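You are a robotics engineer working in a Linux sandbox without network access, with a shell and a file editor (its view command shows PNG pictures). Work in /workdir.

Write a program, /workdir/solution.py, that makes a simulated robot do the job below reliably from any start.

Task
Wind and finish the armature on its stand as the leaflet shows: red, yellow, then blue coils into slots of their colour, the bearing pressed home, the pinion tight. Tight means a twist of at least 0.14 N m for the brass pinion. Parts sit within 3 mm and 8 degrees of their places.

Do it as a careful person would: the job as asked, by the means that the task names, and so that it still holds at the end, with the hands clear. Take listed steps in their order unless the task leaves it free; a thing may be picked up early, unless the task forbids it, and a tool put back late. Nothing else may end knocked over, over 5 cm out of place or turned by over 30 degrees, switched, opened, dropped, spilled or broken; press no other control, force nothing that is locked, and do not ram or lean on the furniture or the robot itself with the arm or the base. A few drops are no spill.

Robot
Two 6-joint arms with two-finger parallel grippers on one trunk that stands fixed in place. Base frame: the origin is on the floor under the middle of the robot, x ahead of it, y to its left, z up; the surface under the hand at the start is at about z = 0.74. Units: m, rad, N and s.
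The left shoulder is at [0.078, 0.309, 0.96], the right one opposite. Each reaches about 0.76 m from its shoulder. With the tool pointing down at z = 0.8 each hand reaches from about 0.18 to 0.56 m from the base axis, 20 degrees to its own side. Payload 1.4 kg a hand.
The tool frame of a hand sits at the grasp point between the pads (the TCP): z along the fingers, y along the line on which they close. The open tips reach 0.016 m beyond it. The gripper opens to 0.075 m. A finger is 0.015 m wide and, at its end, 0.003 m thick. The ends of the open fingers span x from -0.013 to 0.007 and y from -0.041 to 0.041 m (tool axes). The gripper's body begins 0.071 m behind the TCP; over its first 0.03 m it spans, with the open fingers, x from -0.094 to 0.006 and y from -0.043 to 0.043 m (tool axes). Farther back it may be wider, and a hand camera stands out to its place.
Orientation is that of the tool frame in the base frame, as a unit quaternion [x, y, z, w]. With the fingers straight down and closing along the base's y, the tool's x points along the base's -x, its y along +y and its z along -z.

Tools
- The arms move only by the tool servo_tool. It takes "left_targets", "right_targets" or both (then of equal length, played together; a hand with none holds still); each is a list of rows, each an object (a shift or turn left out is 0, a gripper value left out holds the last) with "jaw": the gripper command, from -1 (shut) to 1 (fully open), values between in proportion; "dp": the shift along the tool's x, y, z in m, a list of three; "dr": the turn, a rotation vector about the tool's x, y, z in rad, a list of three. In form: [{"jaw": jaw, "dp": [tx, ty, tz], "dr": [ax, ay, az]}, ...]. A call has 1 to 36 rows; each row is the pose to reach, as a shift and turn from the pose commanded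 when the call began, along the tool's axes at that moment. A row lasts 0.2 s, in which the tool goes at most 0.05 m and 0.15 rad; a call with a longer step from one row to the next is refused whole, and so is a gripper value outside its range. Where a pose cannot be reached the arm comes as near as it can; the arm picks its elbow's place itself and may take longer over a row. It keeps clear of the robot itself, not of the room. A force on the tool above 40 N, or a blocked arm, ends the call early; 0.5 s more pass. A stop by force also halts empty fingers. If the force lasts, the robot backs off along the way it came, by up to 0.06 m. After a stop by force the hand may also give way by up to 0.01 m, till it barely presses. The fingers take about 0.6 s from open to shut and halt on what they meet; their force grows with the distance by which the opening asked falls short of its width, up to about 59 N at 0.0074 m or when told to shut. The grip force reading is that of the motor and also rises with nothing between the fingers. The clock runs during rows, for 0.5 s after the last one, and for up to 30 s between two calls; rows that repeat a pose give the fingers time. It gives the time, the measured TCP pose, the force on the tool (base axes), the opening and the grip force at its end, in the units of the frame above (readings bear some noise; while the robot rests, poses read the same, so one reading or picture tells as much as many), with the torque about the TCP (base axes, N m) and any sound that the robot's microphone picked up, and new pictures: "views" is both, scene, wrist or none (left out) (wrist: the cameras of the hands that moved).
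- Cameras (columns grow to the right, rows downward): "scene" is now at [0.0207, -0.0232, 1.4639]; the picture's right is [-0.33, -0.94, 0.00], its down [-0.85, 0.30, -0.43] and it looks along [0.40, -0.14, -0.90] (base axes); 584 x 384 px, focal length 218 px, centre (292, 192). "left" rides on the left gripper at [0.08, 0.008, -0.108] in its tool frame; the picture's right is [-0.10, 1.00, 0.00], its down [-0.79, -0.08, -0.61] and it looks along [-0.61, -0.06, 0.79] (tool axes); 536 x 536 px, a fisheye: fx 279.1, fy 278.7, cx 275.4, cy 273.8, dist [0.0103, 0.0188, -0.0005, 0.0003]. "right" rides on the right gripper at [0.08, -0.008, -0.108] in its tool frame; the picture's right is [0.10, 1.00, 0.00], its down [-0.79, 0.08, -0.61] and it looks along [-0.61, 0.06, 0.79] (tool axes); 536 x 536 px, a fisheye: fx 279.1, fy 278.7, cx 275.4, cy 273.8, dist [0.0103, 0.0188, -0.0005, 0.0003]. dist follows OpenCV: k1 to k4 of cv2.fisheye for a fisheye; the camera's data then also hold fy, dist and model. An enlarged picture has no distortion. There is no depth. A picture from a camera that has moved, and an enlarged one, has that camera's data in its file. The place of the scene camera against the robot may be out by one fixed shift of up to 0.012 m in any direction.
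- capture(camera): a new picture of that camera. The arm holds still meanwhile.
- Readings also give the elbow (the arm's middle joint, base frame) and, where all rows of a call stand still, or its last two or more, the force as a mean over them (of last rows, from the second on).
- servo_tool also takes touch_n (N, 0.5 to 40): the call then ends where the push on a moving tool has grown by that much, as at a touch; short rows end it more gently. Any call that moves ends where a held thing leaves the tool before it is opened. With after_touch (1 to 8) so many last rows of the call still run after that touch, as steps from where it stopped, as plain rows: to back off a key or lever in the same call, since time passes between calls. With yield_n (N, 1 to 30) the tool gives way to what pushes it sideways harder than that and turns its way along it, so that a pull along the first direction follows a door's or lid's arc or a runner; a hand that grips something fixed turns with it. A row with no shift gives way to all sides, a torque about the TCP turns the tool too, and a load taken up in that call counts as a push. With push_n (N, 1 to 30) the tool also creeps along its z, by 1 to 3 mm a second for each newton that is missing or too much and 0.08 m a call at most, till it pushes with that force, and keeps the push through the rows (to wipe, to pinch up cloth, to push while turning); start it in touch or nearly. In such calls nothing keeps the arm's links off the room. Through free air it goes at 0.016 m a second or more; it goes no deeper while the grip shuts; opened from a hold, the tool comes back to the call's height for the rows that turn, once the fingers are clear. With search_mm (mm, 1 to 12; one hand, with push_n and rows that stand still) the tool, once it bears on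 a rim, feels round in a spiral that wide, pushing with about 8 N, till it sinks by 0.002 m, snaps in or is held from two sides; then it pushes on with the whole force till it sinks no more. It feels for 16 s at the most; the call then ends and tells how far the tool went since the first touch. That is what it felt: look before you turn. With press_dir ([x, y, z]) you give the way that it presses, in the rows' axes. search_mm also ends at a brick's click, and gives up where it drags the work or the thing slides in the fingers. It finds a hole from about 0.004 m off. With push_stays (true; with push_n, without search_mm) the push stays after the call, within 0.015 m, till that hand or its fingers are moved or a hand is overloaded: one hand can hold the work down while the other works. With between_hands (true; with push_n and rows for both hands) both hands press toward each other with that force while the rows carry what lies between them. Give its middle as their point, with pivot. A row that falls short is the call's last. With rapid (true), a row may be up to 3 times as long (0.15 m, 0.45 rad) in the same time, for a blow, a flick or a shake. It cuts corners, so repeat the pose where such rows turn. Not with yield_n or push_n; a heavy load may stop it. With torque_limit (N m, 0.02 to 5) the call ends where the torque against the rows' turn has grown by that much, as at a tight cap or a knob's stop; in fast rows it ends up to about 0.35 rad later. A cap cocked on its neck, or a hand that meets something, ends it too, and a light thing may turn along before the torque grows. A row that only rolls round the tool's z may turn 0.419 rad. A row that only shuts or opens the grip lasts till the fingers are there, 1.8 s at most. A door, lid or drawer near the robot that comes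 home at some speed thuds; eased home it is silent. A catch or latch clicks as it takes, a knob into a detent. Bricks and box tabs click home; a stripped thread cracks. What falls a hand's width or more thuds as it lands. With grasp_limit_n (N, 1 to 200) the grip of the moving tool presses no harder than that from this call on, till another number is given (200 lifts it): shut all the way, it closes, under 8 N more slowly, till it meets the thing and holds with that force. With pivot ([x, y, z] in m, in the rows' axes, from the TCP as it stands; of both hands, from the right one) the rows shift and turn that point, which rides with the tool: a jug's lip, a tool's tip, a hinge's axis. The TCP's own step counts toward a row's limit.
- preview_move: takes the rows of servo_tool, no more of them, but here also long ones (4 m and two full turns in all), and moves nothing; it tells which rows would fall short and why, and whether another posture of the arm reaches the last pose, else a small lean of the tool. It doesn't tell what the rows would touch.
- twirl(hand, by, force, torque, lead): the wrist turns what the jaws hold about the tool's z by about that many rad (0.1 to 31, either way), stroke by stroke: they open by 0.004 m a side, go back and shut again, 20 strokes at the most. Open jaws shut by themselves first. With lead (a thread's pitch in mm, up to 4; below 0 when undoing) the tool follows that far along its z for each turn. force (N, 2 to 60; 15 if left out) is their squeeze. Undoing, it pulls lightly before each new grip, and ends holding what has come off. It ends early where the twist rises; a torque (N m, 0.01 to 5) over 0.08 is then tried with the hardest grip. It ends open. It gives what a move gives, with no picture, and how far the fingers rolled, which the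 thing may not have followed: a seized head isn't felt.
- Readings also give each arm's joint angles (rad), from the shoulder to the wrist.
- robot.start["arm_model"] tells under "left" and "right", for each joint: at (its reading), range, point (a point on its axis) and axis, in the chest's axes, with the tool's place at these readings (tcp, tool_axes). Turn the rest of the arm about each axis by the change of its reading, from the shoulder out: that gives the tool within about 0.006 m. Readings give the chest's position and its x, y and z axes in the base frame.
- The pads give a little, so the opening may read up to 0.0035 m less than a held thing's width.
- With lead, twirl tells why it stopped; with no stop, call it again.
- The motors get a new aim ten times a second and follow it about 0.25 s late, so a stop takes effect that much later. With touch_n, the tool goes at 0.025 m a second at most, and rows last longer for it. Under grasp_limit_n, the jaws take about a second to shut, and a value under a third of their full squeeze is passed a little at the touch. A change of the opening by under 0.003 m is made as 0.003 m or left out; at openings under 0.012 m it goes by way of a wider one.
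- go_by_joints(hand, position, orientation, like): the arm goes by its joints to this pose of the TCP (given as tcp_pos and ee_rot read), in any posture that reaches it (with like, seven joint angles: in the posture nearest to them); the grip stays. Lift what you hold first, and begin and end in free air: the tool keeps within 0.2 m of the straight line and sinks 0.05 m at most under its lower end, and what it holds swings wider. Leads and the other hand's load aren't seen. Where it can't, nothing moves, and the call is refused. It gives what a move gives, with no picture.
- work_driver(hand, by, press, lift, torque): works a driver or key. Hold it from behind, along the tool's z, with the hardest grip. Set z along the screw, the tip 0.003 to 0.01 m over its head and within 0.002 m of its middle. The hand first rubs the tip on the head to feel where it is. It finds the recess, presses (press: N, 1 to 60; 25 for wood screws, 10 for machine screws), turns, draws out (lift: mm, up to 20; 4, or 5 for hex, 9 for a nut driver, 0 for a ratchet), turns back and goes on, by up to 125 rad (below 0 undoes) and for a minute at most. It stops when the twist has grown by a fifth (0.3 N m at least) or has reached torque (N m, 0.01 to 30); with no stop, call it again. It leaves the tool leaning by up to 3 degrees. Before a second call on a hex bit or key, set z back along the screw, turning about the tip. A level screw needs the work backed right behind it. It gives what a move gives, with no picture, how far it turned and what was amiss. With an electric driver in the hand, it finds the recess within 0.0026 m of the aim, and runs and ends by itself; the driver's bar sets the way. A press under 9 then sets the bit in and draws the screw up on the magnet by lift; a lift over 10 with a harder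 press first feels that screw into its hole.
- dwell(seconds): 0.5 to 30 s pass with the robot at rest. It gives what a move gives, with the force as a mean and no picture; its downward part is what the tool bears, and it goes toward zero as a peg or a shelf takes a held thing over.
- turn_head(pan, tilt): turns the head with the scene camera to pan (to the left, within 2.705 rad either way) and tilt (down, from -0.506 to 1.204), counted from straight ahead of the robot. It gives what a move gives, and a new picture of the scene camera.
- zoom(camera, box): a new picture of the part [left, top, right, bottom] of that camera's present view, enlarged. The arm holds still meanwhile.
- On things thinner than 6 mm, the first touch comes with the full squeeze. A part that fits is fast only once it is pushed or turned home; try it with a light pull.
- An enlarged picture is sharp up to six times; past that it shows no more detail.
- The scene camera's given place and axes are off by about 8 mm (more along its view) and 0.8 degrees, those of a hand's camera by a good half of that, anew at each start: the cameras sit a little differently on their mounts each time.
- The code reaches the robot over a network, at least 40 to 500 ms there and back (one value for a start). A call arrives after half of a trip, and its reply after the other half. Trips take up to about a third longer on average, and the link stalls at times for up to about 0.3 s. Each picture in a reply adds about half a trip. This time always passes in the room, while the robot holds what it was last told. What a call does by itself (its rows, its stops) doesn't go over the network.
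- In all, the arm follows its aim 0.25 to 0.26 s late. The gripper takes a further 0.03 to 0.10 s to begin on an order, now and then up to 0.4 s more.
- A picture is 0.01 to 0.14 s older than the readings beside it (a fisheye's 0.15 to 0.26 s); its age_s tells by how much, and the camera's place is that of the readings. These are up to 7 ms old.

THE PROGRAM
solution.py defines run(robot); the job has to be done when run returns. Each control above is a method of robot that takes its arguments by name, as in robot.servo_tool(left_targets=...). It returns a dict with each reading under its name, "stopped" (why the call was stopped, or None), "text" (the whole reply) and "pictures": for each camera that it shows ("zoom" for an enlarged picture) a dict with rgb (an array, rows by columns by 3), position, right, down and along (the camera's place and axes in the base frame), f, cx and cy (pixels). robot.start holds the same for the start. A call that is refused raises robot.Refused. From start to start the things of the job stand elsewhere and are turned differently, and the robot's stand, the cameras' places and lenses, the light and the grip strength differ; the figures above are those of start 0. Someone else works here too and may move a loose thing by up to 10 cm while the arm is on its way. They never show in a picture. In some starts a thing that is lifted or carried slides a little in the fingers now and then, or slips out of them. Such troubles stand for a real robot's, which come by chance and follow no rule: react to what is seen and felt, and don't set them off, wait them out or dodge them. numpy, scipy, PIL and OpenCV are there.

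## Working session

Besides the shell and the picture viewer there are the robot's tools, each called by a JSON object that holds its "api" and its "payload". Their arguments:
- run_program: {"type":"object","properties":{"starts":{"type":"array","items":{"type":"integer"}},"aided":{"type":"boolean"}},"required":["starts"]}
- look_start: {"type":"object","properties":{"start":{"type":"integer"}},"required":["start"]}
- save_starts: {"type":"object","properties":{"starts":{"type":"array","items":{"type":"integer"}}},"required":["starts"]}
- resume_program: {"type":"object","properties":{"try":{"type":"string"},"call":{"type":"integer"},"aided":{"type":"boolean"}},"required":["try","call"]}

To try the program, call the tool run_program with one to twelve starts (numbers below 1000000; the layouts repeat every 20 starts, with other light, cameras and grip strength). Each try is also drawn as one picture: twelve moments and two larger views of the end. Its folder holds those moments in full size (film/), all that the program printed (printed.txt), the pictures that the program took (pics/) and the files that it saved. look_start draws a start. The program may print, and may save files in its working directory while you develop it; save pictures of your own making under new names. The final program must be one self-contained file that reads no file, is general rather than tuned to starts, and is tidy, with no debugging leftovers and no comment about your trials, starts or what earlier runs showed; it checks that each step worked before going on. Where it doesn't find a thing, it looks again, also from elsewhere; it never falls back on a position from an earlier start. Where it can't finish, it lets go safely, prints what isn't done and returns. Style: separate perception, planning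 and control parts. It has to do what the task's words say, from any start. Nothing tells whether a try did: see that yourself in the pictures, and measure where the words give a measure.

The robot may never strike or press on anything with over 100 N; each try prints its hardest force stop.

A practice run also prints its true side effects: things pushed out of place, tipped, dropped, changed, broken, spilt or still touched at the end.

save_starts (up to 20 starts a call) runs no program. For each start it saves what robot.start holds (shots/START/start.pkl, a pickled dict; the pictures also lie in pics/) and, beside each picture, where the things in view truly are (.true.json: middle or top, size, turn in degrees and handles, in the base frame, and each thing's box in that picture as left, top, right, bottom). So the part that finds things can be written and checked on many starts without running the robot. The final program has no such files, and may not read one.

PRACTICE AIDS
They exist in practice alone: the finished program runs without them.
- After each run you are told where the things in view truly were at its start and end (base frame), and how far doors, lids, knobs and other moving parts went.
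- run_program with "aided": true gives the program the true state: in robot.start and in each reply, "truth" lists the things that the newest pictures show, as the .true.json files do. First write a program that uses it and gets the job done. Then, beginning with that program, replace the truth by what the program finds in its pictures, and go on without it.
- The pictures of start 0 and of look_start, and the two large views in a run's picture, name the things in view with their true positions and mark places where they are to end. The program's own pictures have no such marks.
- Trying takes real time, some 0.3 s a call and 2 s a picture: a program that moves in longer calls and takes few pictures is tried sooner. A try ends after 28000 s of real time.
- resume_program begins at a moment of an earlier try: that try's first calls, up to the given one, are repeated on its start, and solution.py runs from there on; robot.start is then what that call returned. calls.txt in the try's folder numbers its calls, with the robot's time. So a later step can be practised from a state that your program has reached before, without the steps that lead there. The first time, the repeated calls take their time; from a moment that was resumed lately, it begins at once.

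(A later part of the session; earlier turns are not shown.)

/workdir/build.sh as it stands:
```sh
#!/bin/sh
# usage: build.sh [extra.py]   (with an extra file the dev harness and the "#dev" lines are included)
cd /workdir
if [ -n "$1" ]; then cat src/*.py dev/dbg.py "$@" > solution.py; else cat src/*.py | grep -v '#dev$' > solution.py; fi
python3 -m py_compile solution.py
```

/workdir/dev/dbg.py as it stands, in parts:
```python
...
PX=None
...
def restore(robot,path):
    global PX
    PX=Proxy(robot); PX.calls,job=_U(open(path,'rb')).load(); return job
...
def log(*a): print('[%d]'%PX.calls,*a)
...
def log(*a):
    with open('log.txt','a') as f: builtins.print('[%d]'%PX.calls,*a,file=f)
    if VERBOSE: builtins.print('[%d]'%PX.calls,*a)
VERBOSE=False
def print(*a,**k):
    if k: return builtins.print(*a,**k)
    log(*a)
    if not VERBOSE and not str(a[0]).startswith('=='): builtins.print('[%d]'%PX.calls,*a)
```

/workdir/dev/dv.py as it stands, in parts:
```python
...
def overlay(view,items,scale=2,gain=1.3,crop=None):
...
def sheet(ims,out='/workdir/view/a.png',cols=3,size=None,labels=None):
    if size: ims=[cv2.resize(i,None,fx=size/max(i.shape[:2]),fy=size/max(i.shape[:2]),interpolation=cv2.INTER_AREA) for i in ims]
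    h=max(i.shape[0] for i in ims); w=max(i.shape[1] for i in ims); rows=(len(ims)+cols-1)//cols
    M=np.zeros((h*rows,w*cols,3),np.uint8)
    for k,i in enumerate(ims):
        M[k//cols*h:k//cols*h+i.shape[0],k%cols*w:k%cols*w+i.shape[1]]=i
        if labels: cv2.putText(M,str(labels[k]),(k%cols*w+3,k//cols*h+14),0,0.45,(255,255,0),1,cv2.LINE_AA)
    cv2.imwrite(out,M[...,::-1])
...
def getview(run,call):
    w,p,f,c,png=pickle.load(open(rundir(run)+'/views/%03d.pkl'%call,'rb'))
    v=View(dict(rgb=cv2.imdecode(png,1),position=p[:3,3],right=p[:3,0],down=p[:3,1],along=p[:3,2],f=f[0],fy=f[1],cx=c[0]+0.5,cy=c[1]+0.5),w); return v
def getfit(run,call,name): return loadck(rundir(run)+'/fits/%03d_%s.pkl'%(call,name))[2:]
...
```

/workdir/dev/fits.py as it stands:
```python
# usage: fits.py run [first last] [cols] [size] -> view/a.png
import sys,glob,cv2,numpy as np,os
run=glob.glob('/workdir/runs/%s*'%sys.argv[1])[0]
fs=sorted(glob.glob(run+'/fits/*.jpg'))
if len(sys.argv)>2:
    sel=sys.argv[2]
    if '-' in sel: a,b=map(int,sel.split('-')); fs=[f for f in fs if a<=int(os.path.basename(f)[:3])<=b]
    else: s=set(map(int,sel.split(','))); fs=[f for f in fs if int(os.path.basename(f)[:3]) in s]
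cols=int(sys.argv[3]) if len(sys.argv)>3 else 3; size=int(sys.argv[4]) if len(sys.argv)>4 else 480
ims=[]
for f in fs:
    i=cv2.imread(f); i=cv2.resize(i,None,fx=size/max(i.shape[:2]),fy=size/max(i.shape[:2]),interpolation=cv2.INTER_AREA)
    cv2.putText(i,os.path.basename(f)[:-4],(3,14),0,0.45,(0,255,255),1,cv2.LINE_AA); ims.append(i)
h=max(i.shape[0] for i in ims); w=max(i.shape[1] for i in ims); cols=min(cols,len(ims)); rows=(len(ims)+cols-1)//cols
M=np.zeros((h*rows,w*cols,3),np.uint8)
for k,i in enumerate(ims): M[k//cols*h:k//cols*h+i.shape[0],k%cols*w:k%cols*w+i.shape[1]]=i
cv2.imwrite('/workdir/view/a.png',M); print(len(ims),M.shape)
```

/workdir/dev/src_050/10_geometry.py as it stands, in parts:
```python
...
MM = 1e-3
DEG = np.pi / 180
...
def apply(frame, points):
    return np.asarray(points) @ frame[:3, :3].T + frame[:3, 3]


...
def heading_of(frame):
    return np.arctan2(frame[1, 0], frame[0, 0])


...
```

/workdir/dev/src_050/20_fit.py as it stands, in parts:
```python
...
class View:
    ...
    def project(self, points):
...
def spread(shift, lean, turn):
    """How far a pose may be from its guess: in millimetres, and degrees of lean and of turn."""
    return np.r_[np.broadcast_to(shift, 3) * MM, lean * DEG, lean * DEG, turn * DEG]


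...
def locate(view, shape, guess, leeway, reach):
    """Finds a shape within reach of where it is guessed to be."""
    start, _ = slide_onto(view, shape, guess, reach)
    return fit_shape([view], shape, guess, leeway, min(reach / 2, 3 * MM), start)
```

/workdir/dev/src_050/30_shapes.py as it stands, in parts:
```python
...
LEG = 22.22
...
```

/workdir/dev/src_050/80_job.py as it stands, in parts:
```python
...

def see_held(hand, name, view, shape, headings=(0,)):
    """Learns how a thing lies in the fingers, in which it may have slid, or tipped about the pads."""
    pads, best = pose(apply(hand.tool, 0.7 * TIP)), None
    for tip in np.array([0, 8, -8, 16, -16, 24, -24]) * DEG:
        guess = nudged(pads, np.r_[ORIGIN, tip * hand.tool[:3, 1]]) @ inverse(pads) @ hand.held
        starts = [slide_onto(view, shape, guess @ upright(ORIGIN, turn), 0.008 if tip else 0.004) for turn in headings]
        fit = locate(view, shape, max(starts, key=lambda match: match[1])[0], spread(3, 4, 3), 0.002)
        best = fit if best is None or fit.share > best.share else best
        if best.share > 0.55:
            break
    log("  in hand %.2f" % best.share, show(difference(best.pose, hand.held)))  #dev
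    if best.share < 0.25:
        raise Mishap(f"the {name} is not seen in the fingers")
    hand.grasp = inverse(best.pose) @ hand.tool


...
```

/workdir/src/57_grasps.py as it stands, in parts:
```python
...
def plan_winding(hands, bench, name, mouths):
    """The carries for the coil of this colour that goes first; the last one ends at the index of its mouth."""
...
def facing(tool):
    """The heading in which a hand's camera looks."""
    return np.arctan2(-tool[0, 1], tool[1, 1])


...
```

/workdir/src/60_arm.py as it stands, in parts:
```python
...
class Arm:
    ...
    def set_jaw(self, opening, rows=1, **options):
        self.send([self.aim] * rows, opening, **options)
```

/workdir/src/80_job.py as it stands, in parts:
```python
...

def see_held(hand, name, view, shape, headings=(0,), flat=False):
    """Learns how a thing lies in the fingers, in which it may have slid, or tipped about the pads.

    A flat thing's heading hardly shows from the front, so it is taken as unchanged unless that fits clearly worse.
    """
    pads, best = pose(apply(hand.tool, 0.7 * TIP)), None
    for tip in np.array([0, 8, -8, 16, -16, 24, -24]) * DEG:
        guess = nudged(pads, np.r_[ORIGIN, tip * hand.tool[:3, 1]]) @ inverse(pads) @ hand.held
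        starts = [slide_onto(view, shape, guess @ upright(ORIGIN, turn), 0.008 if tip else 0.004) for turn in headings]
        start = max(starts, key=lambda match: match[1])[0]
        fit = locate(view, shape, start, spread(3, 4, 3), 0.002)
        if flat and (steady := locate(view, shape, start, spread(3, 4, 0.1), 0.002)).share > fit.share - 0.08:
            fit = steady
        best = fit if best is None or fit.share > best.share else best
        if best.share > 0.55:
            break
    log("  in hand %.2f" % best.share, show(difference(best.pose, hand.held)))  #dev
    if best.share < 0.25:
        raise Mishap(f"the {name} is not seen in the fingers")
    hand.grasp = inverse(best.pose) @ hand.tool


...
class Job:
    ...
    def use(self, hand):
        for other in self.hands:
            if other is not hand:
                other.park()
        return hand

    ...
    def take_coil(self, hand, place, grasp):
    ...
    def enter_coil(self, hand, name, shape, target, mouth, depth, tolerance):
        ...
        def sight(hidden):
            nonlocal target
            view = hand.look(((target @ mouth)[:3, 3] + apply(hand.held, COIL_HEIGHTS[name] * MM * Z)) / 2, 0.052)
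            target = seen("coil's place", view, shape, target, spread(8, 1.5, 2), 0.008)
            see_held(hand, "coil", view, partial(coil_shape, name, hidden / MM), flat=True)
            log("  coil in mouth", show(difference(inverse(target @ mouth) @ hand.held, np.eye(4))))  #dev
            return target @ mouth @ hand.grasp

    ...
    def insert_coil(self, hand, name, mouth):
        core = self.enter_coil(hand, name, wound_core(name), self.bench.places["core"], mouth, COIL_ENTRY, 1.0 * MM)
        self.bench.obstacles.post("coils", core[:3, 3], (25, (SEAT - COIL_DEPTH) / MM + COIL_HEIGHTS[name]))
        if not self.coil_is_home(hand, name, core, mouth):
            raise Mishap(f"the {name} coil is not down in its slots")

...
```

```bash
cd /workdir; grep "^\[11[2-7]\]" runs/051_start40/fits/log.txt | cut -c1-150; python3 dev/fits.py 051_start40 112-117 2 600; sed -n '/\] --- yellow/,$p' runs/051_start41/log.txt | grep -v found | cut -c1-150 | head -50
```

```text
[115] coil share 0.91 off [-0.4 -2.1 -2.2] [-2.7  0.6 -0.1] doubt [0.1 0.5 0.1] [0.7 0.1 0.3]
[117] coil share 0.33 off [ 0.7 -2.   0. ] [-3.   0.  -0.4] doubt [0.1 1.3 0.1] [1.3 0.2 0.9]
[117] coil share 0.33 off [ 0.7 -1.9  0. ] [-3.   0.  -0.3] doubt [0.1 1.3 0.1] [1.4 0.2 0.9]
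[117] coil share 0.32 off [  0.1 -10.5  -3.9] [-2.5  0.  -0.4] doubt [0.1 1.4 0.1] [1.4 0.2 0.9]
[117] coil share 0.33 off [1.4 6.8 4. ] [-3.3  0.  -0.3] doubt [0.1 1.3 0.1] [1.3 0.2 0.9]
2 (600, 1200, 3)
[106] --- yellow 2 0 right 44 -16.5
[111]   at coil [0.4 0.7 0.3] [0.1 0.1 0. ] dq [  1.8   0.2 -17.8   8.1   4.4   7.4] F [-2.2 -2.4 -0.7] w 63.5
[115]   in hand 0.82 [-0.2  0.5  0.1] [-1.7  1.2 -0. ]
[115]   coil in mouth [ 1.4  2.  37.9] [-2.5 -0.  -0.2]
[117]   in hand 0.72 [ 0.2  0.3 -0.1] [ 0.1 -0.2  0. ]
[117]   coil in mouth [-0.2 -0.4 19.1] [-0.4  0.5 -0.1]
[119]   in hand 0.69 [ 0.1  0.1 -0. ] [ 0.3 -0.2  0. ]
[119]   coil in mouth [-1.1 -1.4  3.1] [-0.2  0.6 -0.1]
[122]   in hand 0.66 [-0.1 -0.1 -0. ] [-0.1  0.1  0. ]
[122]   coil in mouth [0.1 0.  4.1] [-0.   0.3 -0. ]
[124]   in hand 0.64 [-0.1 -0.  -0. ] [-0.   0.1  0. ]
[124]   coil in mouth [ 0.5  0.1 -4.6] [ 2.4 -0.8 -2.3]
[126]   in hand 0.65 [-0.1 -0.2  0. ] [-0.2  0.1  0. ]
[126]   coil in mouth [ 1.8  1.3 12.8] [ 2.2 -0.8 -2.4]
[128]   in hand 0.69 [-0.2 -0.4  0.1] [-0.8  0.4  0. ]
[128]   coil in mouth [0.2 0.3 7.4] [-0.8  0.1 -0.1]
[130]   in hand 0.63 [ 0.1  0.1 -0. ] [ 0.2 -0.2  0. ]
[130]   coil in mouth [ 1.7  3.5 -0.9] [ 3.3 -1.5  2.3]
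[132]   in hand 0.72 [0.1 0.1 0. ] [ 0.1 -0.1  0. ]
[132]   coil in mouth [ 2.1  3.5 14.4] [ 3.8 -1.8  2.3]
[134]   in hand 0.73 [-0.2 -0.3 -0. ] [-0.  0.  0.]
[134]   coil in mouth [0.8 0.  6.4] [-0.1 -0.2  0. ]
[137]   in hand 0.75 [0.1 0.1 0. ] [ 0. -0.  0.]
[137]   coil in mouth [-0.2 -0.1  6.4] [-0.1 -0.   0.1]
[139]   in hand 0.64 [-0.7 -1.3  0. ] [-1.5  0.9  0. ]
[139]   coil in mouth [ 0.9  0.4 -3.3] [-0.9  0.3 -1. ]
[141]   in hand 0.66 [-0.  -0.2  0.1] [-0.4  0.1  0. ]
[141]   coil in mouth [ 1.5  0.3 11.1] [-1.1  0.1 -1.1]
[143]   in hand 0.70 [-0.2 -0.3  0. ] [-0.3  0.2  0. ]
[143]   coil in mouth [ 0.8 -1.2  5.5] [-0.6  0.1 -0.3]
[145]   in hand 0.74 [ 0.2  0.3 -0. ] [ 0.3 -0.3  0. ]
[145]   coil in mouth [-0.3 -0.1  6. ] [ 0.   0.2 -0.1]
[147]   in hand 0.74 [-1.4 -2.3  0.2] [-2.9  1.8  0. ]
[147]   coil in mouth [ 1.1  0.3 -2.8] [-2.4  0.2 -0.3]
[148] trying again: the yellow coil does not go in
[169]   coil seated 0.08 [ 1.8 -0.6  2.6] [1.3 4.5 0.7]
[170]   coil seated 0.05 [-0.9  0.4  6. ] [-1.7 -2.9  0.5]
[170] Traceback (most recent call last):
  File "solution.py", line 2038, in run
    job.persist(steps[0][1])
    ~~~~~~~~~~~^^^^^^^^^^^^^
  File "solution.py", line 2124, in _p
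    r=_persist(s,step); n=getattr(step,'args',None); n=(n[0] if isinstance(n[0],str) else n[0].name) if n else step.__name__
  File "solution.py", line 1641, in persist
    return step()
  File "solution.py", line 1755, in wind
    raise Unfinished(f"a {name} coil is missing")
<run_path>.Unfinished: a yellow coil is missing

[170] stopped, since a yellow coil is missing; not done: the yellow coils, the blue coils, the band, the collar, the fan, the bearing, the pinion
```

View /workdir/view/a.png

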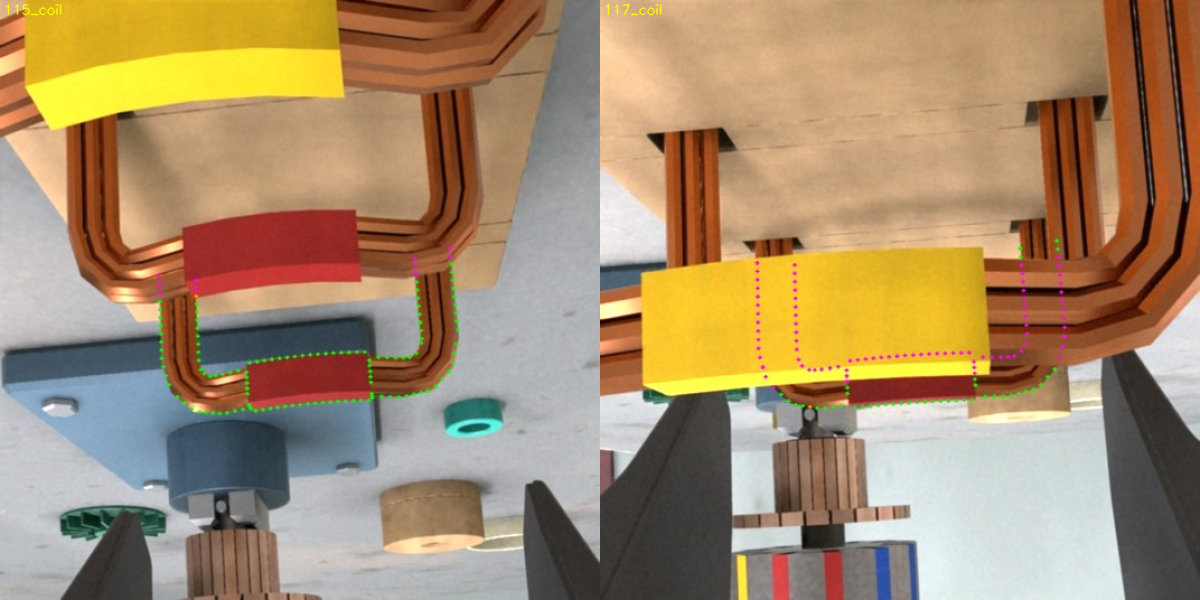

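```bash
cd /workdir; grep "^\[1\(0[6-9]\|[1-4][0-9]\)\]" runs/051_start41/fits/log.txt | cut -c1-150; python3 dev/fits.py 051_start41 115,122,124,147 4 450
```

```text
[108] coil share 0.66 off [3.5 4.3 2. ] [-1.3 -0.1 -0.6] doubt [0.1 0.5 0.1] [0.9 0.1 0.9]
[110] coil share 0.63 off [-0.9  0.8 -0.1] [-0.2 -0.  -0.9] doubt [0.1 0.7 0.1] [1.  0.2 1.2]
[115] core share 0.81 off [ 0.5  1.5 -0.1] [ 0.3 -0.1  0.2] doubt [0.1 0.3 0.2] [0.1 0.2 0.2]
[115] coil share 0.86 off [0.4 0.7 0. ] [-1.5  1.1  3.3] doubt [0.1 0.2 0. ] [0.5 0.3 1.3]
[115] coil share 0.82 off [0.1 0.4 0.1] [-1.7  1.2 -0. ] doubt [0.1 0.3 0. ] [0.5 0.3 0.1]
[117] core share 0.95 off [-0.4  0.5  0.1] [-0.1  0.   0.1] doubt [0.1 0.2 0.1] [0.1 0.1 0.2]
[117] coil share 0.76 off [ 0.4  0.4 -0.1] [ 0.2 -0.2  2.6] doubt [0.1 0.2 0. ] [0.5 0.3 1.3]
[117] coil share 0.72 off [ 0.2  0.3 -0.1] [ 0.1 -0.2  0. ] doubt [0.2 0.3 0. ] [0.5 0.3 0.1]
[119] core share 0.93 off [-0.2  0.1  0.1] [-0.  0. -0.] doubt [0.1 0.2 0.1] [0.1 0.1 0.2]
[119] coil share 0.74 off [ 0.3  0.2 -0. ] [ 0.3 -0.2  2.9] doubt [0.1 0.2 0. ] [0.5 0.3 1.3]
[119] coil share 0.69 off [ 0.1  0.1 -0. ] [ 0.3 -0.2  0. ] doubt [0.2 0.3 0. ] [0.6 0.3 0.1]
[122] core share 0.93 off [ 0.  -0.2 -0.1] [ 0.   0.  -0.1] doubt [0.1 0.2 0.1] [0.1 0.1 0.2]
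[122] coil share 0.68 off [ 0.2  0.1 -0. ] [-0.1  0.   2.5] doubt [0.2 0.3 0. ] [0.6 0.3 1.3]
[122] coil share 0.66 off [-0.1 -0.1 -0. ] [-0.1  0.1  0. ] doubt [0.2 0.3 0. ] [0.6 0.3 0.1]
[124] core share 0.86 off [ 1.8  1.8 -0.9] [-1.3  1.5  1.8] doubt [0.1 0.1 0.1] [0.2 0.1 0.2]
[124] coil share 0.66 off [-0. -0. -0.] [-0.   0.1  0. ] doubt [0.4 0.5 0. ] [0.8 0.4 2. ]
[124] coil share 0.64 off [-0.1 -0.  -0. ] [-0.   0.1  0. ] doubt [0.2 0.5 0. ] [0.8 0.4 0.1]
[126] core share 0.94 off [-0.4  0.   1.1] [ 0.3 -0.5  0. ] doubt [0.1 0.2 0.1] [0.1 0.1 0.2]
[126] coil share 0.67 off [0.2 0.1 0. ] [-0.  -0.1  1.9] doubt [0.2 0.3 0. ] [0.6 0.3 1.5]
[126] coil share 0.65 off [-0.1 -0.2  0. ] [-0.2  0.1  0. ] doubt [0.2 0.3 0. ] [0.6 0.3 0.1]
[128] core share 0.95 off [ 0.1 -0.1 -0.2] [-0.  -0.   0.1] doubt [0.1 0.2 0.1] [0.1 0.1 0.2]
[128] coil share 0.72 off [0.2 0.  0. ] [-0.2  0.2  3.2] doubt [0.1 0.2 0. ] [0.5 0.3 1.3]
[128] coil share 0.69 off [-0.2 -0.4  0.1] [-0.8  0.4  0. ] doubt [0.1 0.2 0. ] [0.5 0.3 0.1]
[130] core share 0.89 off [ 1.8  1.3 -1.3] [-1.1  1.5 -2. ] doubt [0.1 0.2 0.1] [0.1 0.1 0.2]
[130] coil share 0.64 off [ 0.1  0.1 -0. ] [ 0.2 -0.2 -0.2] doubt [0.4 0.6 0. ] [0.8 0.4 2.1]
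[130] coil share 0.63 off [ 0.1  0.1 -0. ] [ 0.2 -0.2  0. ] doubt [0.2 0.5 0. ] [0.8 0.4 0.1]
[132] core share 0.95 off [ 0.9 -0.4  1.1] [ 0.  -0.2 -0.1] doubt [0.1 0.2 0.1] [0.1 0.1 0.2]
[132] coil share 0.73 off [0.3 0.3 0. ] [ 0.2 -0.2  2.1] doubt [0.2 0.2 0. ] [0.5 0.3 1.3]
[132] coil share 0.72 off [0.1 0.1 0. ] [ 0.1 -0.1  0. ] doubt [0.1 0.3 0. ] [0.6 0.3 0.1]
[134] core share 0.95 off [-0.5  0.1  0.2] [0.1 0.1 0. ] doubt [0.1 0.2 0.1] [0.1 0.1 0.2]
[134] coil share 0.79 off [ 0.1 -0.1 -0. ] [0.2 0.  3. ] doubt [0.1 0.2 0. ] [0.5 0.3 1.3]
[134] coil share 0.73 off [-0.2 -0.3 -0. ] [-0.  0.  0.] doubt [0.1 0.2 0.1] [0.5 0.3 0.1]
[137] core share 0.94 off [ 0.1  0.2 -0.2] [-0. -0.  0.] doubt [0.1 0.2 0.1] [0.1 0.1 0.2]
[137] coil share 0.78 off [ 0.4  0.3 -0. ] [ 0.3 -0.   3.1] doubt [0.1 0.2 0.1] [0.5 0.3 1.3]
[137] coil share 0.75 off [0.1 0.1 0. ] [ 0. -0.  0.] doubt [0.1 0.3 0.1] [0.5 0.3 0.1]
[139] core share 0.84 off [-0.3  0.2 -0.9] [-0.3 -0.1  0.3] doubt [0.1 0.2 0.1] [0.2 0.1 0.2]
[139] coil share 0.63 off [-0.8 -1.4  0. ] [-1.5  0.9 -0.4] doubt [0.4 0.6 0.1] [1.  0.5 2.4]
[139] coil share 0.64 off [-0.7 -1.3  0. ] [-1.5  0.9  0. ] doubt [0.3 0.5 0.1] [1.  0.5 0.1]
[141] core share 0.94 off [ 0.1 -0.5  1. ] [ 0.1 -0.1 -0.1] doubt [0.1 0.2 0.1] [0.1 0.1 0.2]
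[141] coil share 0.69 off [ 0.1 -0.1  0. ] [-0.2  0.1  1.6] doubt [0.2 0.3 0.1] [0.7 0.4 1.7]
[141] coil share 0.66 off [-0.  -0.2  0.1] [-0.4  0.1  0. ] doubt [0.2 0.3 0.1] [0.7 0.4 0.1]
[143] core share 0.94 off [-0.   0.4  0.1] [-0.  -0.1  0.1] doubt [0.1 0.2 0.1] [0.1 0.1 0.2]
[143] coil share 0.74 off [-0.  -0.3  0. ] [-0.5  0.4  2.5] doubt [0.2 0.3 0.1] [0.6 0.3 1.5]
[143] coil share 0.70 off [-0.2 -0.3  0. ] [-0.3  0.2  0. ] doubt [0.1 0.3 0.1] [0.7 0.3 0.1]
[145] core share 0.94 off [-0.2  0.  -0. ] [ 0.   0.1 -0. ] doubt [0.1 0.2 0.1] [0.1 0.1 0.2]
[145] coil share 0.76 off [ 0.3  0.2 -0. ] [ 0.2 -0.1  2. ] doubt [0.2 0.3 0.1] [0.6 0.3 1.5]
[145] coil share 0.74 off [ 0.2  0.3 -0. ] [ 0.3 -0.3  0. ] doubt [0.2 0.3 0.1] [0.6 0.3 0.1]
[147] core share 0.83 off [-0.6  0.6 -1.1] [-0.2 -0.2  0.5] doubt [0.1 0.2 0.1] [0.2 0.1 0.2]
[147] coil share 0.75 off [-1.3 -2.3  0.2] [-3.1  2.   1.6] doubt [0.3 0.5 0.1] [0.9 0.5 2. ]
[147] coil share 0.74 off [-1.4 -2.3  0.2] [-2.9  1.8  0. ] doubt [0.2 0.5 0.1] [0.9 0.5 0.1]
8 (900, 1800, 3)
```

View /workdir/view/a.png

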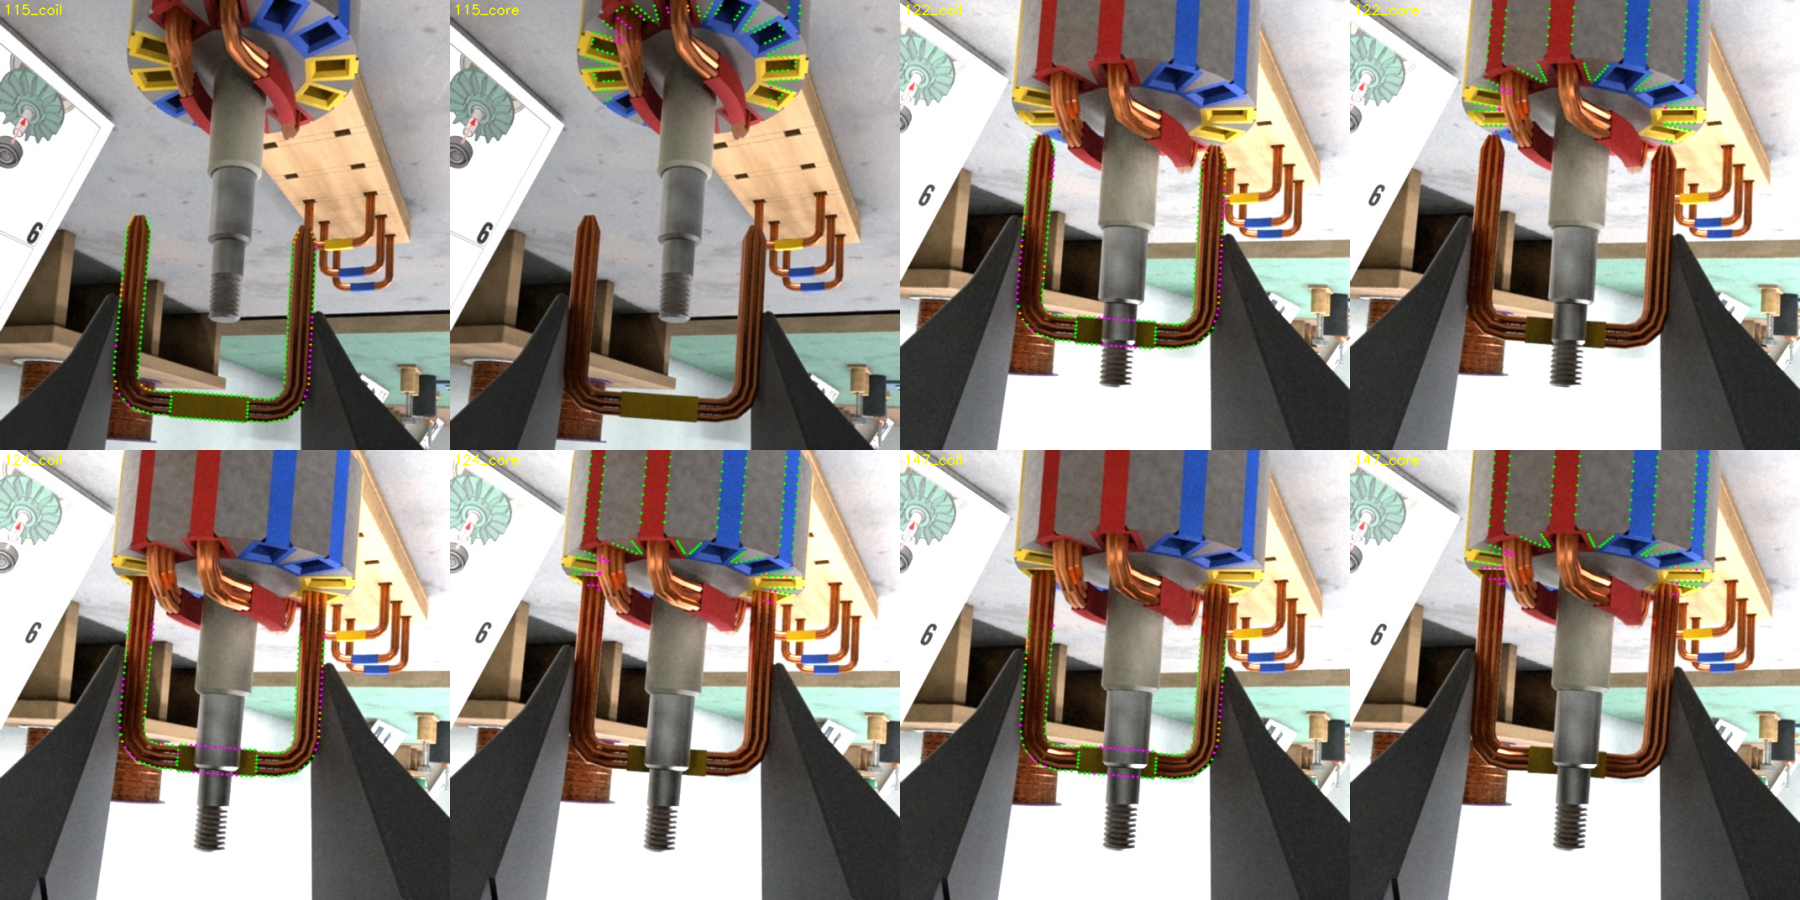

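```bash
cd /workdir; cat > dev/ins.py <<'E'
import sys,glob,re,collections
import numpy as np
tot=collections.Counter(); bad=collections.Counter()
for pre in sys.argv[1:]:
  for d in sorted(glob.glob('/workdir/runs/%s_start*'%pre)):
    cur=None; rows=[]
    def flush():
        if cur and rows:
            z=[r[2] for r in rows]; stuck=[(i,r) for i,r in enumerate(rows) if -7<r[2]<1.5 and i+1<len(rows) and rows[i+1][2]>r[2]+6 or (i+1==len(rows) and r[2]>-7)]
            kind=(pre,'rack' if '(' in cur else cur.split()[0]); tot[kind]+=1
            if stuck:
                bad[kind]+=1; print(d.split('/')[-1],cur)
                for i,r in stuck: print('      before',rows[i-1],'after',r)
    for l in open(d+'/log.txt'):
        if '---' in l: flush(); rows=[]; cur=l.split('---')[1].strip() if re.search('red|yellow|blue',l) else None
        m=re.search(r'coil in mouth \[(.*?)\] \[(.*?)\]',l)
        if m: rows.append([float(x) for x in (m[1]+' '+m[2]).split()])
    flush()
for k in tot: print(k,bad[k],tot[k])
E
python3 dev/ins.py 044 045 046 051
```

```text
044_start15 yellow 3 (0, -1) 0 left 8 -11.1
      before [-1.2, 1.2, 8.3, -0.6, 0.4, 0.1] after [1.9, -1.1, 5.4, -0.5, -0.1, 0.2]
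045_start30 yellow 3 (0, -1) 0 left 4 -16.5
      before [-1.7, 2.2, 5.5, 0.2, 0.0, -0.0] after [-20.3, 14.2, 68.1, 4.4, 7.2, -0.1]
046_start36 yellow 2 0 right 44 -17.8
      before [3.1, 0.6, 38.3, -2.1, -0.2, 4.7] after [3.1, 0.6, 38.3, -2.1, -0.2, 4.7]
046_start39 red 0 1 left 36 -13.0
      before [2.4, 1.5, 1.2, 0.7, -0.5, 0.0] after [-0.1, 1.6, -2.7, 0.8, -0.6, -0.0]
051_start41 yellow 2 0 right 44 -16.5
      before [0.1, 0.0, 4.1, -0.0, 0.3, -0.0] after [0.5, 0.1, -4.6, 2.4, -0.8, -2.3]
      before [0.2, 0.3, 7.4, -0.8, 0.1, -0.1] after [1.7, 3.5, -0.9, 3.3, -1.5, 2.3]
      before [-0.2, -0.1, 6.4, -0.1, -0.0, 0.1] after [0.9, 0.4, -3.3, -0.9, 0.3, -1.0]
      before [-0.3, -0.1, 6.0, 0.0, 0.2, -0.1] after [1.1, 0.3, -2.8, -2.4, 0.2, -0.3]
051_start45 red 0 1 left 36 -18.5
      before [-1.9, 1.8, 19.0, 0.5, -0.0, -0.3] after [1.0, 0.6, 0.2, 0.2, -0.1, -0.0]
051_start48 yellow 3 (1, -1) left 16 -15.2
      before [0.5, -0.9, 4.5, -0.2, -0.2, 0.1] after [1.5, -1.4, -0.2, 0.8, -0.2, 0.3]
('044', 'red') 0 21
('044', 'rack') 1 18
('044', 'yellow') 0 20
('044', 'blue') 0 20
('045', 'red') 0 22
('045', 'yellow') 0 21
('045', 'rack') 1 22
('045', 'blue') 0 20
('046', 'red') 1 8
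('046', 'yellow') 1 8
('046', 'rack') 0 5
('046', 'blue') 0 6
('051', 'red') 1 22
('051', 'yellow') 1 21
('051', 'rack') 1 12
('051', 'blue') 0 20
```

```bash
cd /workdir; grep checkpoint runs/051_start41/log.txt; cat > dev/e35.py <<'E'
def run(robot):
    job=restore(robot,'/workdir/runs/051_start41/ck_red.pkl')
    for h in job.hands: h.set_jaw(None)
    global see_held
    _sh=see_held
    def sh(hand,name,view,shape,*a,**k):
        _sh(hand,name,view,shape,*a,**k)
        hand.robot.capture(camera='right')
        ts=PX.last_truth
        t=min((t for t in ts if 'yellow' in t['name']),key=lambda t:t['centre'][1]); c=[t for t in ts if 'core' in t['name']][0]
        print('true coil',t['centre'],t['yaw'],t['tilt'],t['size'],'core',c['centre'],c['yaw'],c['tilt'],'hand %.1f'%(facing(hand.tool)/DEG),'est yaw %.1f'%(heading_of(hand.held)/DEG))
    see_held=sh
    global VERBOSE; VERBOSE=True
    try: 
        carry=plan_winding(job.hands,job.bench,'yellow',job.mouths['yellow'])[0]
        hand=job.use(carry.hand); job.take_coil(hand,carry.place,carry.grasp); job.insert_coil(hand,'yellow',job.mouths['yellow'][carry.into])
    except Unfinished as e: print(e)
E
./build.sh dev/e35.py
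```

```text
[29] == checkpoint prepare call 29
[57] == checkpoint mount_core call 57
[106] == checkpoint red call 106
```

{"api": "resume_program", "payload": {"try": "051_start41", "call": 106, "aided": true}}

```text
start 41: the program ran to its end; ended at 244 s after 56 calls; force stops 0; side effects: none; picture: runs/052_start41/film.png
truly, at the start (base frame, m): unwound core middle [0.53, -0.26, 0.828], turned -70.0 degrees; red sleeved coil middle [0.495, 0.038, 0.768], turned 0.0 degrees; red sleeved coil middle [0.495, 0.08, 0.768], turned 0.0 degrees; yellow sleeved coil middle [0.495, 0.122, 0.772], turned 0.0 degrees; yellow sleeved coil middle [0.495, 0.164, 0.772], turned 0.0 degrees; blue sleeved coil middle [0.495, 0.206, 0.776], turned 0.0 degrees; blue sleeved coil middle [0.495, 0.248, 0.776], turned 0.0 degrees; binding band middle [0.519, -0.423, 0.746], turned -88.0 degrees; shaft collar middle [0.339, -0.116, 0.744], turned -93.0 degrees; cooling fan middle [0.434, -0.284, 0.745], turned -73.0 degrees; ball bearing middle [0.455, -0.437, 0.744], turned -68.0 degrees; brass pinion middle [0.386, -0.361, 0.749], turned -103.0 degrees; leaflet middle [0.711, -0.161, 0.873], turned -90.0 degrees
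truly, at the end (base frame, m): unwound core middle [0.458, -0.098, 0.833], turned -90.0 degrees; red sleeved coil middle [0.45, -0.098, 0.835], turned 90.0 degrees; red sleeved coil middle [0.466, -0.098, 0.834], turned -90.0 degrees; yellow sleeved coil middle [0.462, -0.09, 0.838], turned -30.0 degrees; yellow sleeved coil middle [0.495, 0.164, 0.772], turned 0.0 degrees; blue sleeved coil middle [0.495, 0.206, 0.776], turned 0.0 degrees; blue sleeved coil middle [0.495, 0.248, 0.776], turned 0.0 degrees; binding band middle [0.519, -0.423, 0.746], turned -88.0 degrees; shaft collar middle [0.339, -0.116, 0.744], turned -93.0 degrees; cooling fan middle [0.434, -0.284, 0.745], turned -73.0 degrees; ball bearing middle [0.455, -0.437, 0.744], turned -68.0 degrees; brass pinion middle [0.386, -0.361, 0.749], turned -103.0 degrees; leaflet middle [0.711, -0.161, 0.873], turned -90.0 degrees
n mouth [ 1.9  1.5 -1.4] [ 2.  -3.   0.3]
[129]   in hand 0.75 [ 0.3  0.9 -0. ] [ 1.  -0.3  0. ]
[130] true coil [0.462, -0.091, 0.883] -24.0 2 [0.051, 0.009, 0.053] core [0.458, -0.098, 0.833] -90.0 3 hand 60.7 est yaw -29.2
[130]   coil in mouth [-0.7 -0.2 10.8] [ 2.9 -2.6  0.4]
[132]   in hand 0.71 [ 0.2  0.4 -0.1] [ 0.8 -0.4 -0. ]
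[133] true coil [0.461, -0.091, 0.875] -24.0 2 [0.051, 0.009, 0.053] core [0.458, -0.098, 0.833] -90.0 3 hand 60.3 est yaw -29.6
[133]   coil in mouth [-2.7 -1.4  2.9] [ 0.6  0.5 -0. ]
[138]   in hand 0.74 [-0.2 -0.4  0. ] [-0.7  0.3  0. ]
[139] true coil [0.464, -0.091, 0.876] -25.0 2 [0.051, 0.009, 0.053] core [0.458, -0.098, 0.833] -90.0 3 hand 60.1 est yaw -29.9
[139]   coil in mouth [ 0.  -0.1  4.3] [ 0.2 -0.1 -0.2]
[141]   in hand 0.77 [-1.3 -2.8  0. ] [-3.1  1.3  0.1]
[142] true coil [0.467, -0.086, 0.871] -23.0 5 [0.051, 0.009, 0.053] core [0.458, -0.098, 0.833] -90.0 3 hand 61.0 est yaw -28.9
[142]   coil in mouth [ 1.5  4.8 -0.7] [-0.9 -0.9  0.9]
[144]   in hand 0.77 [ 0.1 -0.1  0.1] [-0.6  0.2  0. ]
[145] true coil [0.467, -0.087, 0.885] -23.0 5 [0.051, 0.009, 0.053] core [0.458, -0.098, 0.833] -90.0 3 hand 61.2 est yaw -28.7
[145]   coil in mouth [ 1.1  4.1 13.5] [-1.5 -1.1  0.9]
[147]   in hand 0.74 [-0.2 -0.3  0. ] [-0.4  0.3  0. ]
[148] true coil [0.465, -0.09, 0.879] -24.0 4 [0.051, 0.009, 0.053] core [0.458, -0.098, 0.833] -90.0 3 hand 60.4 est yaw -29.5
[148]   coil in mouth [0.6 0.2 6.9] [-0.3 -0.1  0.1]
[150]   in hand 0.64 [-2.3 -3.4 -0.1] [-4.7  3.   0.1]
[151] true coil [0.466, -0.088, 0.871] -23.0 10 [0.051, 0.009, 0.053] core [0.458, -0.098, 0.833] -90.0 3 hand 60.4 est yaw -29.5
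[151]   coil in mouth [ 1.1  2.2 -1.4] [-3.5  0.2 -0.2]
[153]   in hand 0.75 [-0.1 -2.4  0.6] [-3.1  1.5  6.8]
[154] true coil [0.465, -0.088, 0.885] -23.0 10 [0.051, 0.009, 0.053] core [0.458, -0.098, 0.833] -90.0 3 hand 60.4 est yaw -22.8
[154]   coil in mouth [ 1.4 -1.1 12.9] [-6.9 -0.5  6.6]
[156]   in hand 0.75 [-0.3 -0.7  0.2] [-1.2  0.7  0. ]
[157] true coil [0.463, -0.09, 0.879] -29.0 3 [0.051, 0.009, 0.053] core [0.458, -0.098, 0.833] -90.0 3 hand 53.9 est yaw -29.3
[157]   coil in mouth [-0.3 -1.   6.9] [-1.3  0.2  0.1]
[159]   in hand 0.60 [-0.1 -0.2  0.1] [-0.4  0.4  0. ]
[160] true coil [0.463, -0.09, 0.857] -30.0 3 [0.051, 0.009, 0.053] core [0.458, -0.098, 0.833] -90.0 3 hand 53.7 est yaw -29.6
[160]   coil in mouth [ -0.2  -0.2 -15.2] [-0.9  0.5 -0.1]
[162]   coil seated 0.44 [ 0.1 -0.2 -0.4] [-0.9  0.   0.4]
```

```bash
cd /workdir; python3 - <<'E'
def sub(path,a,b):
    s=open(path).read(); assert s.count(a)==1,(path,a); open(path,'w').write(s.replace(a,b))
sub('src/80_job.py','''def see_held(hand, name, view, shape, headings=(0,), flat=False):
    """Learns how a thing lies in the fingers, in which it may have slid, or tipped about the pads.

    A flat thing's heading hardly shows from the front, so it is taken as unchanged unless that fits clearly worse.
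    """''','''def see_held(hand, name, view, shape, headings=(0,)):
    """Learns how a thing lies in the fingers, in which it may have slid, or tipped about the pads."""''')
sub('src/80_job.py','''        start = max(starts, key=lambda match: match[1])[0]
        fit = locate(view, shape, start, spread(3, 4, 3), 0.002)
        if flat and (steady := locate(view, shape, start, spread(3, 4, 0.1), 0.002)).share > fit.share - 0.08:
            fit = steady
''','''        fit = locate(view, shape, max(starts, key=lambda match: match[1])[0], spread(3, 4, 3), 0.002)
''')
sub('src/80_job.py',', flat=True)',')')
E
grep "true coil\|in hand" runs/052_start41/log.txt | head -8 | cut -c1-170; ls runs/052_start41/fits | head -30 | tr '\n' ' '
cat > dev/t.py <<'E'
exec(open('/workdir/dev/dv.py').read())
ims=[]
for run,call in (('052_start41',115),('052_start41',132),('052_start41',147),('051_start44',int(sys.argv[1]))):
    v=getview(run,call); shape,guess,leeway,reach,fit=getfit(run,call,'coil')
    for side in (-1,1):
        c=v.project(apply(fit,np.array([side*LEG,0,3])*MM)); 
        im=overlay(v,[(shape,fit)],scale=5,gain=1.1); c=((c+.5)*5).astype(int); ims.append(im[max(c[1]-190,0):c[1]+190,max(c[0]-190,0):c[0]+190])
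sheet(ims,cols=4)
E
grep -m3 -A3 "\-\-\- yellow" runs/051_start44/log.txt | cut -c1-100 | head
```

```text
[117]   in hand 0.79 [-0.5  0.6 -2.1] [-1.3  1.3  0. ]
[118] true coil [0.462, -0.09, 0.909] -25.0 1 [0.051, 0.009, 0.053] core [0.455, -0.1, 0.832] -90.0 0 hand 60.2 est yaw -29.8
[120]   in hand 0.83 [ 0.  -0.1  0. ] [-0. -0.  0.]
[121] true coil [0.46, -0.092, 0.895] -24.0 1 [0.051, 0.009, 0.053] core [0.455, -0.1, 0.832] -90.0 0 hand 60.6 est yaw -29.4
[123]   in hand 0.74 [ 0.2  0.2 -0. ] [ 0.6 -0.4  0. ]
[124] true coil [0.459, -0.093, 0.878] -24.0 1 [0.051, 0.009, 0.053] core [0.455, -0.1, 0.832] -90.0 0 hand 60.6 est yaw -29.3
[126]   in hand 0.72 [-0.4 -1.2  0.1] [-1.6  0.5 -0. ]
[127] true coil [0.464, -0.09, 0.871] -24.0 2 [0.051, 0.009, 0.053] core [0.458, -0.098, 0.833] -90.0 3 hand 60.7 est yaw -29.3
110_coil.jpg 110_coil.pkl 112_coil.jpg 112_coil.pkl 117_coil.jpg 117_coil.pkl 117_core.jpg 117_core.pkl 120_coil.jpg 120_coil.pkl 120_core.jpg 120_core.pkl 123_coil.jpg 123_coil.pkl 123_core.jpg 123_core.pkl 126_coil.jpg 126_coil.pkl 126_core.jpg 126_core.pkl 129_coil.jpg 129_coil.pkl 129_core.jpg 129_core.pkl 132_coil.jpg 132_coil.pkl 132_core.jpg 132_core.pkl 138_coil.jpg 138_coil.pkl [106] --- yellow 2 0 right 44 -18.3
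[111]   at coil [ 0.4 -0.1  3.3] [ 0.1  0.2 -0.2] dq [ 1.8 -9.9 -9.5  5.5  6.1 10.8] F [ 3.9  3.6 -1
[117]   in hand 0.84 [-1.  -1.3 -0.5] [-1.3  0.9  0. ]
[117]   coil in mouth [ 2.1  2.7 38.1] [-1.6 -0.7 -0.2]
--
[126] --- yellow 3 (1, -1) left 12 -15.3
[132]   at coil [-0.9  0.2 -1. ] [0.1 0.4 0.2] dq [ 1.4 -0.7 -6.3  4.3  5.2  8.1] F [ 1.9 -1.2 -0.3]
[137]   in hand 0.88 [ 0.2 -0.1 -1. ] [ 0.5 -0.4  0. ]
[137]   coil in mouth [ 1.1  1.3 36. ] [-1.3  0.3  0.2]
--grep: warning: stray \ before -
grep: warning: stray \ before -
```

```bash
cd /workdir; sed -i "s/('052_start41',115)/('052_start41',117)/" dev/t.py; python3 dev/t.py 137
```

```text
(no output)
```

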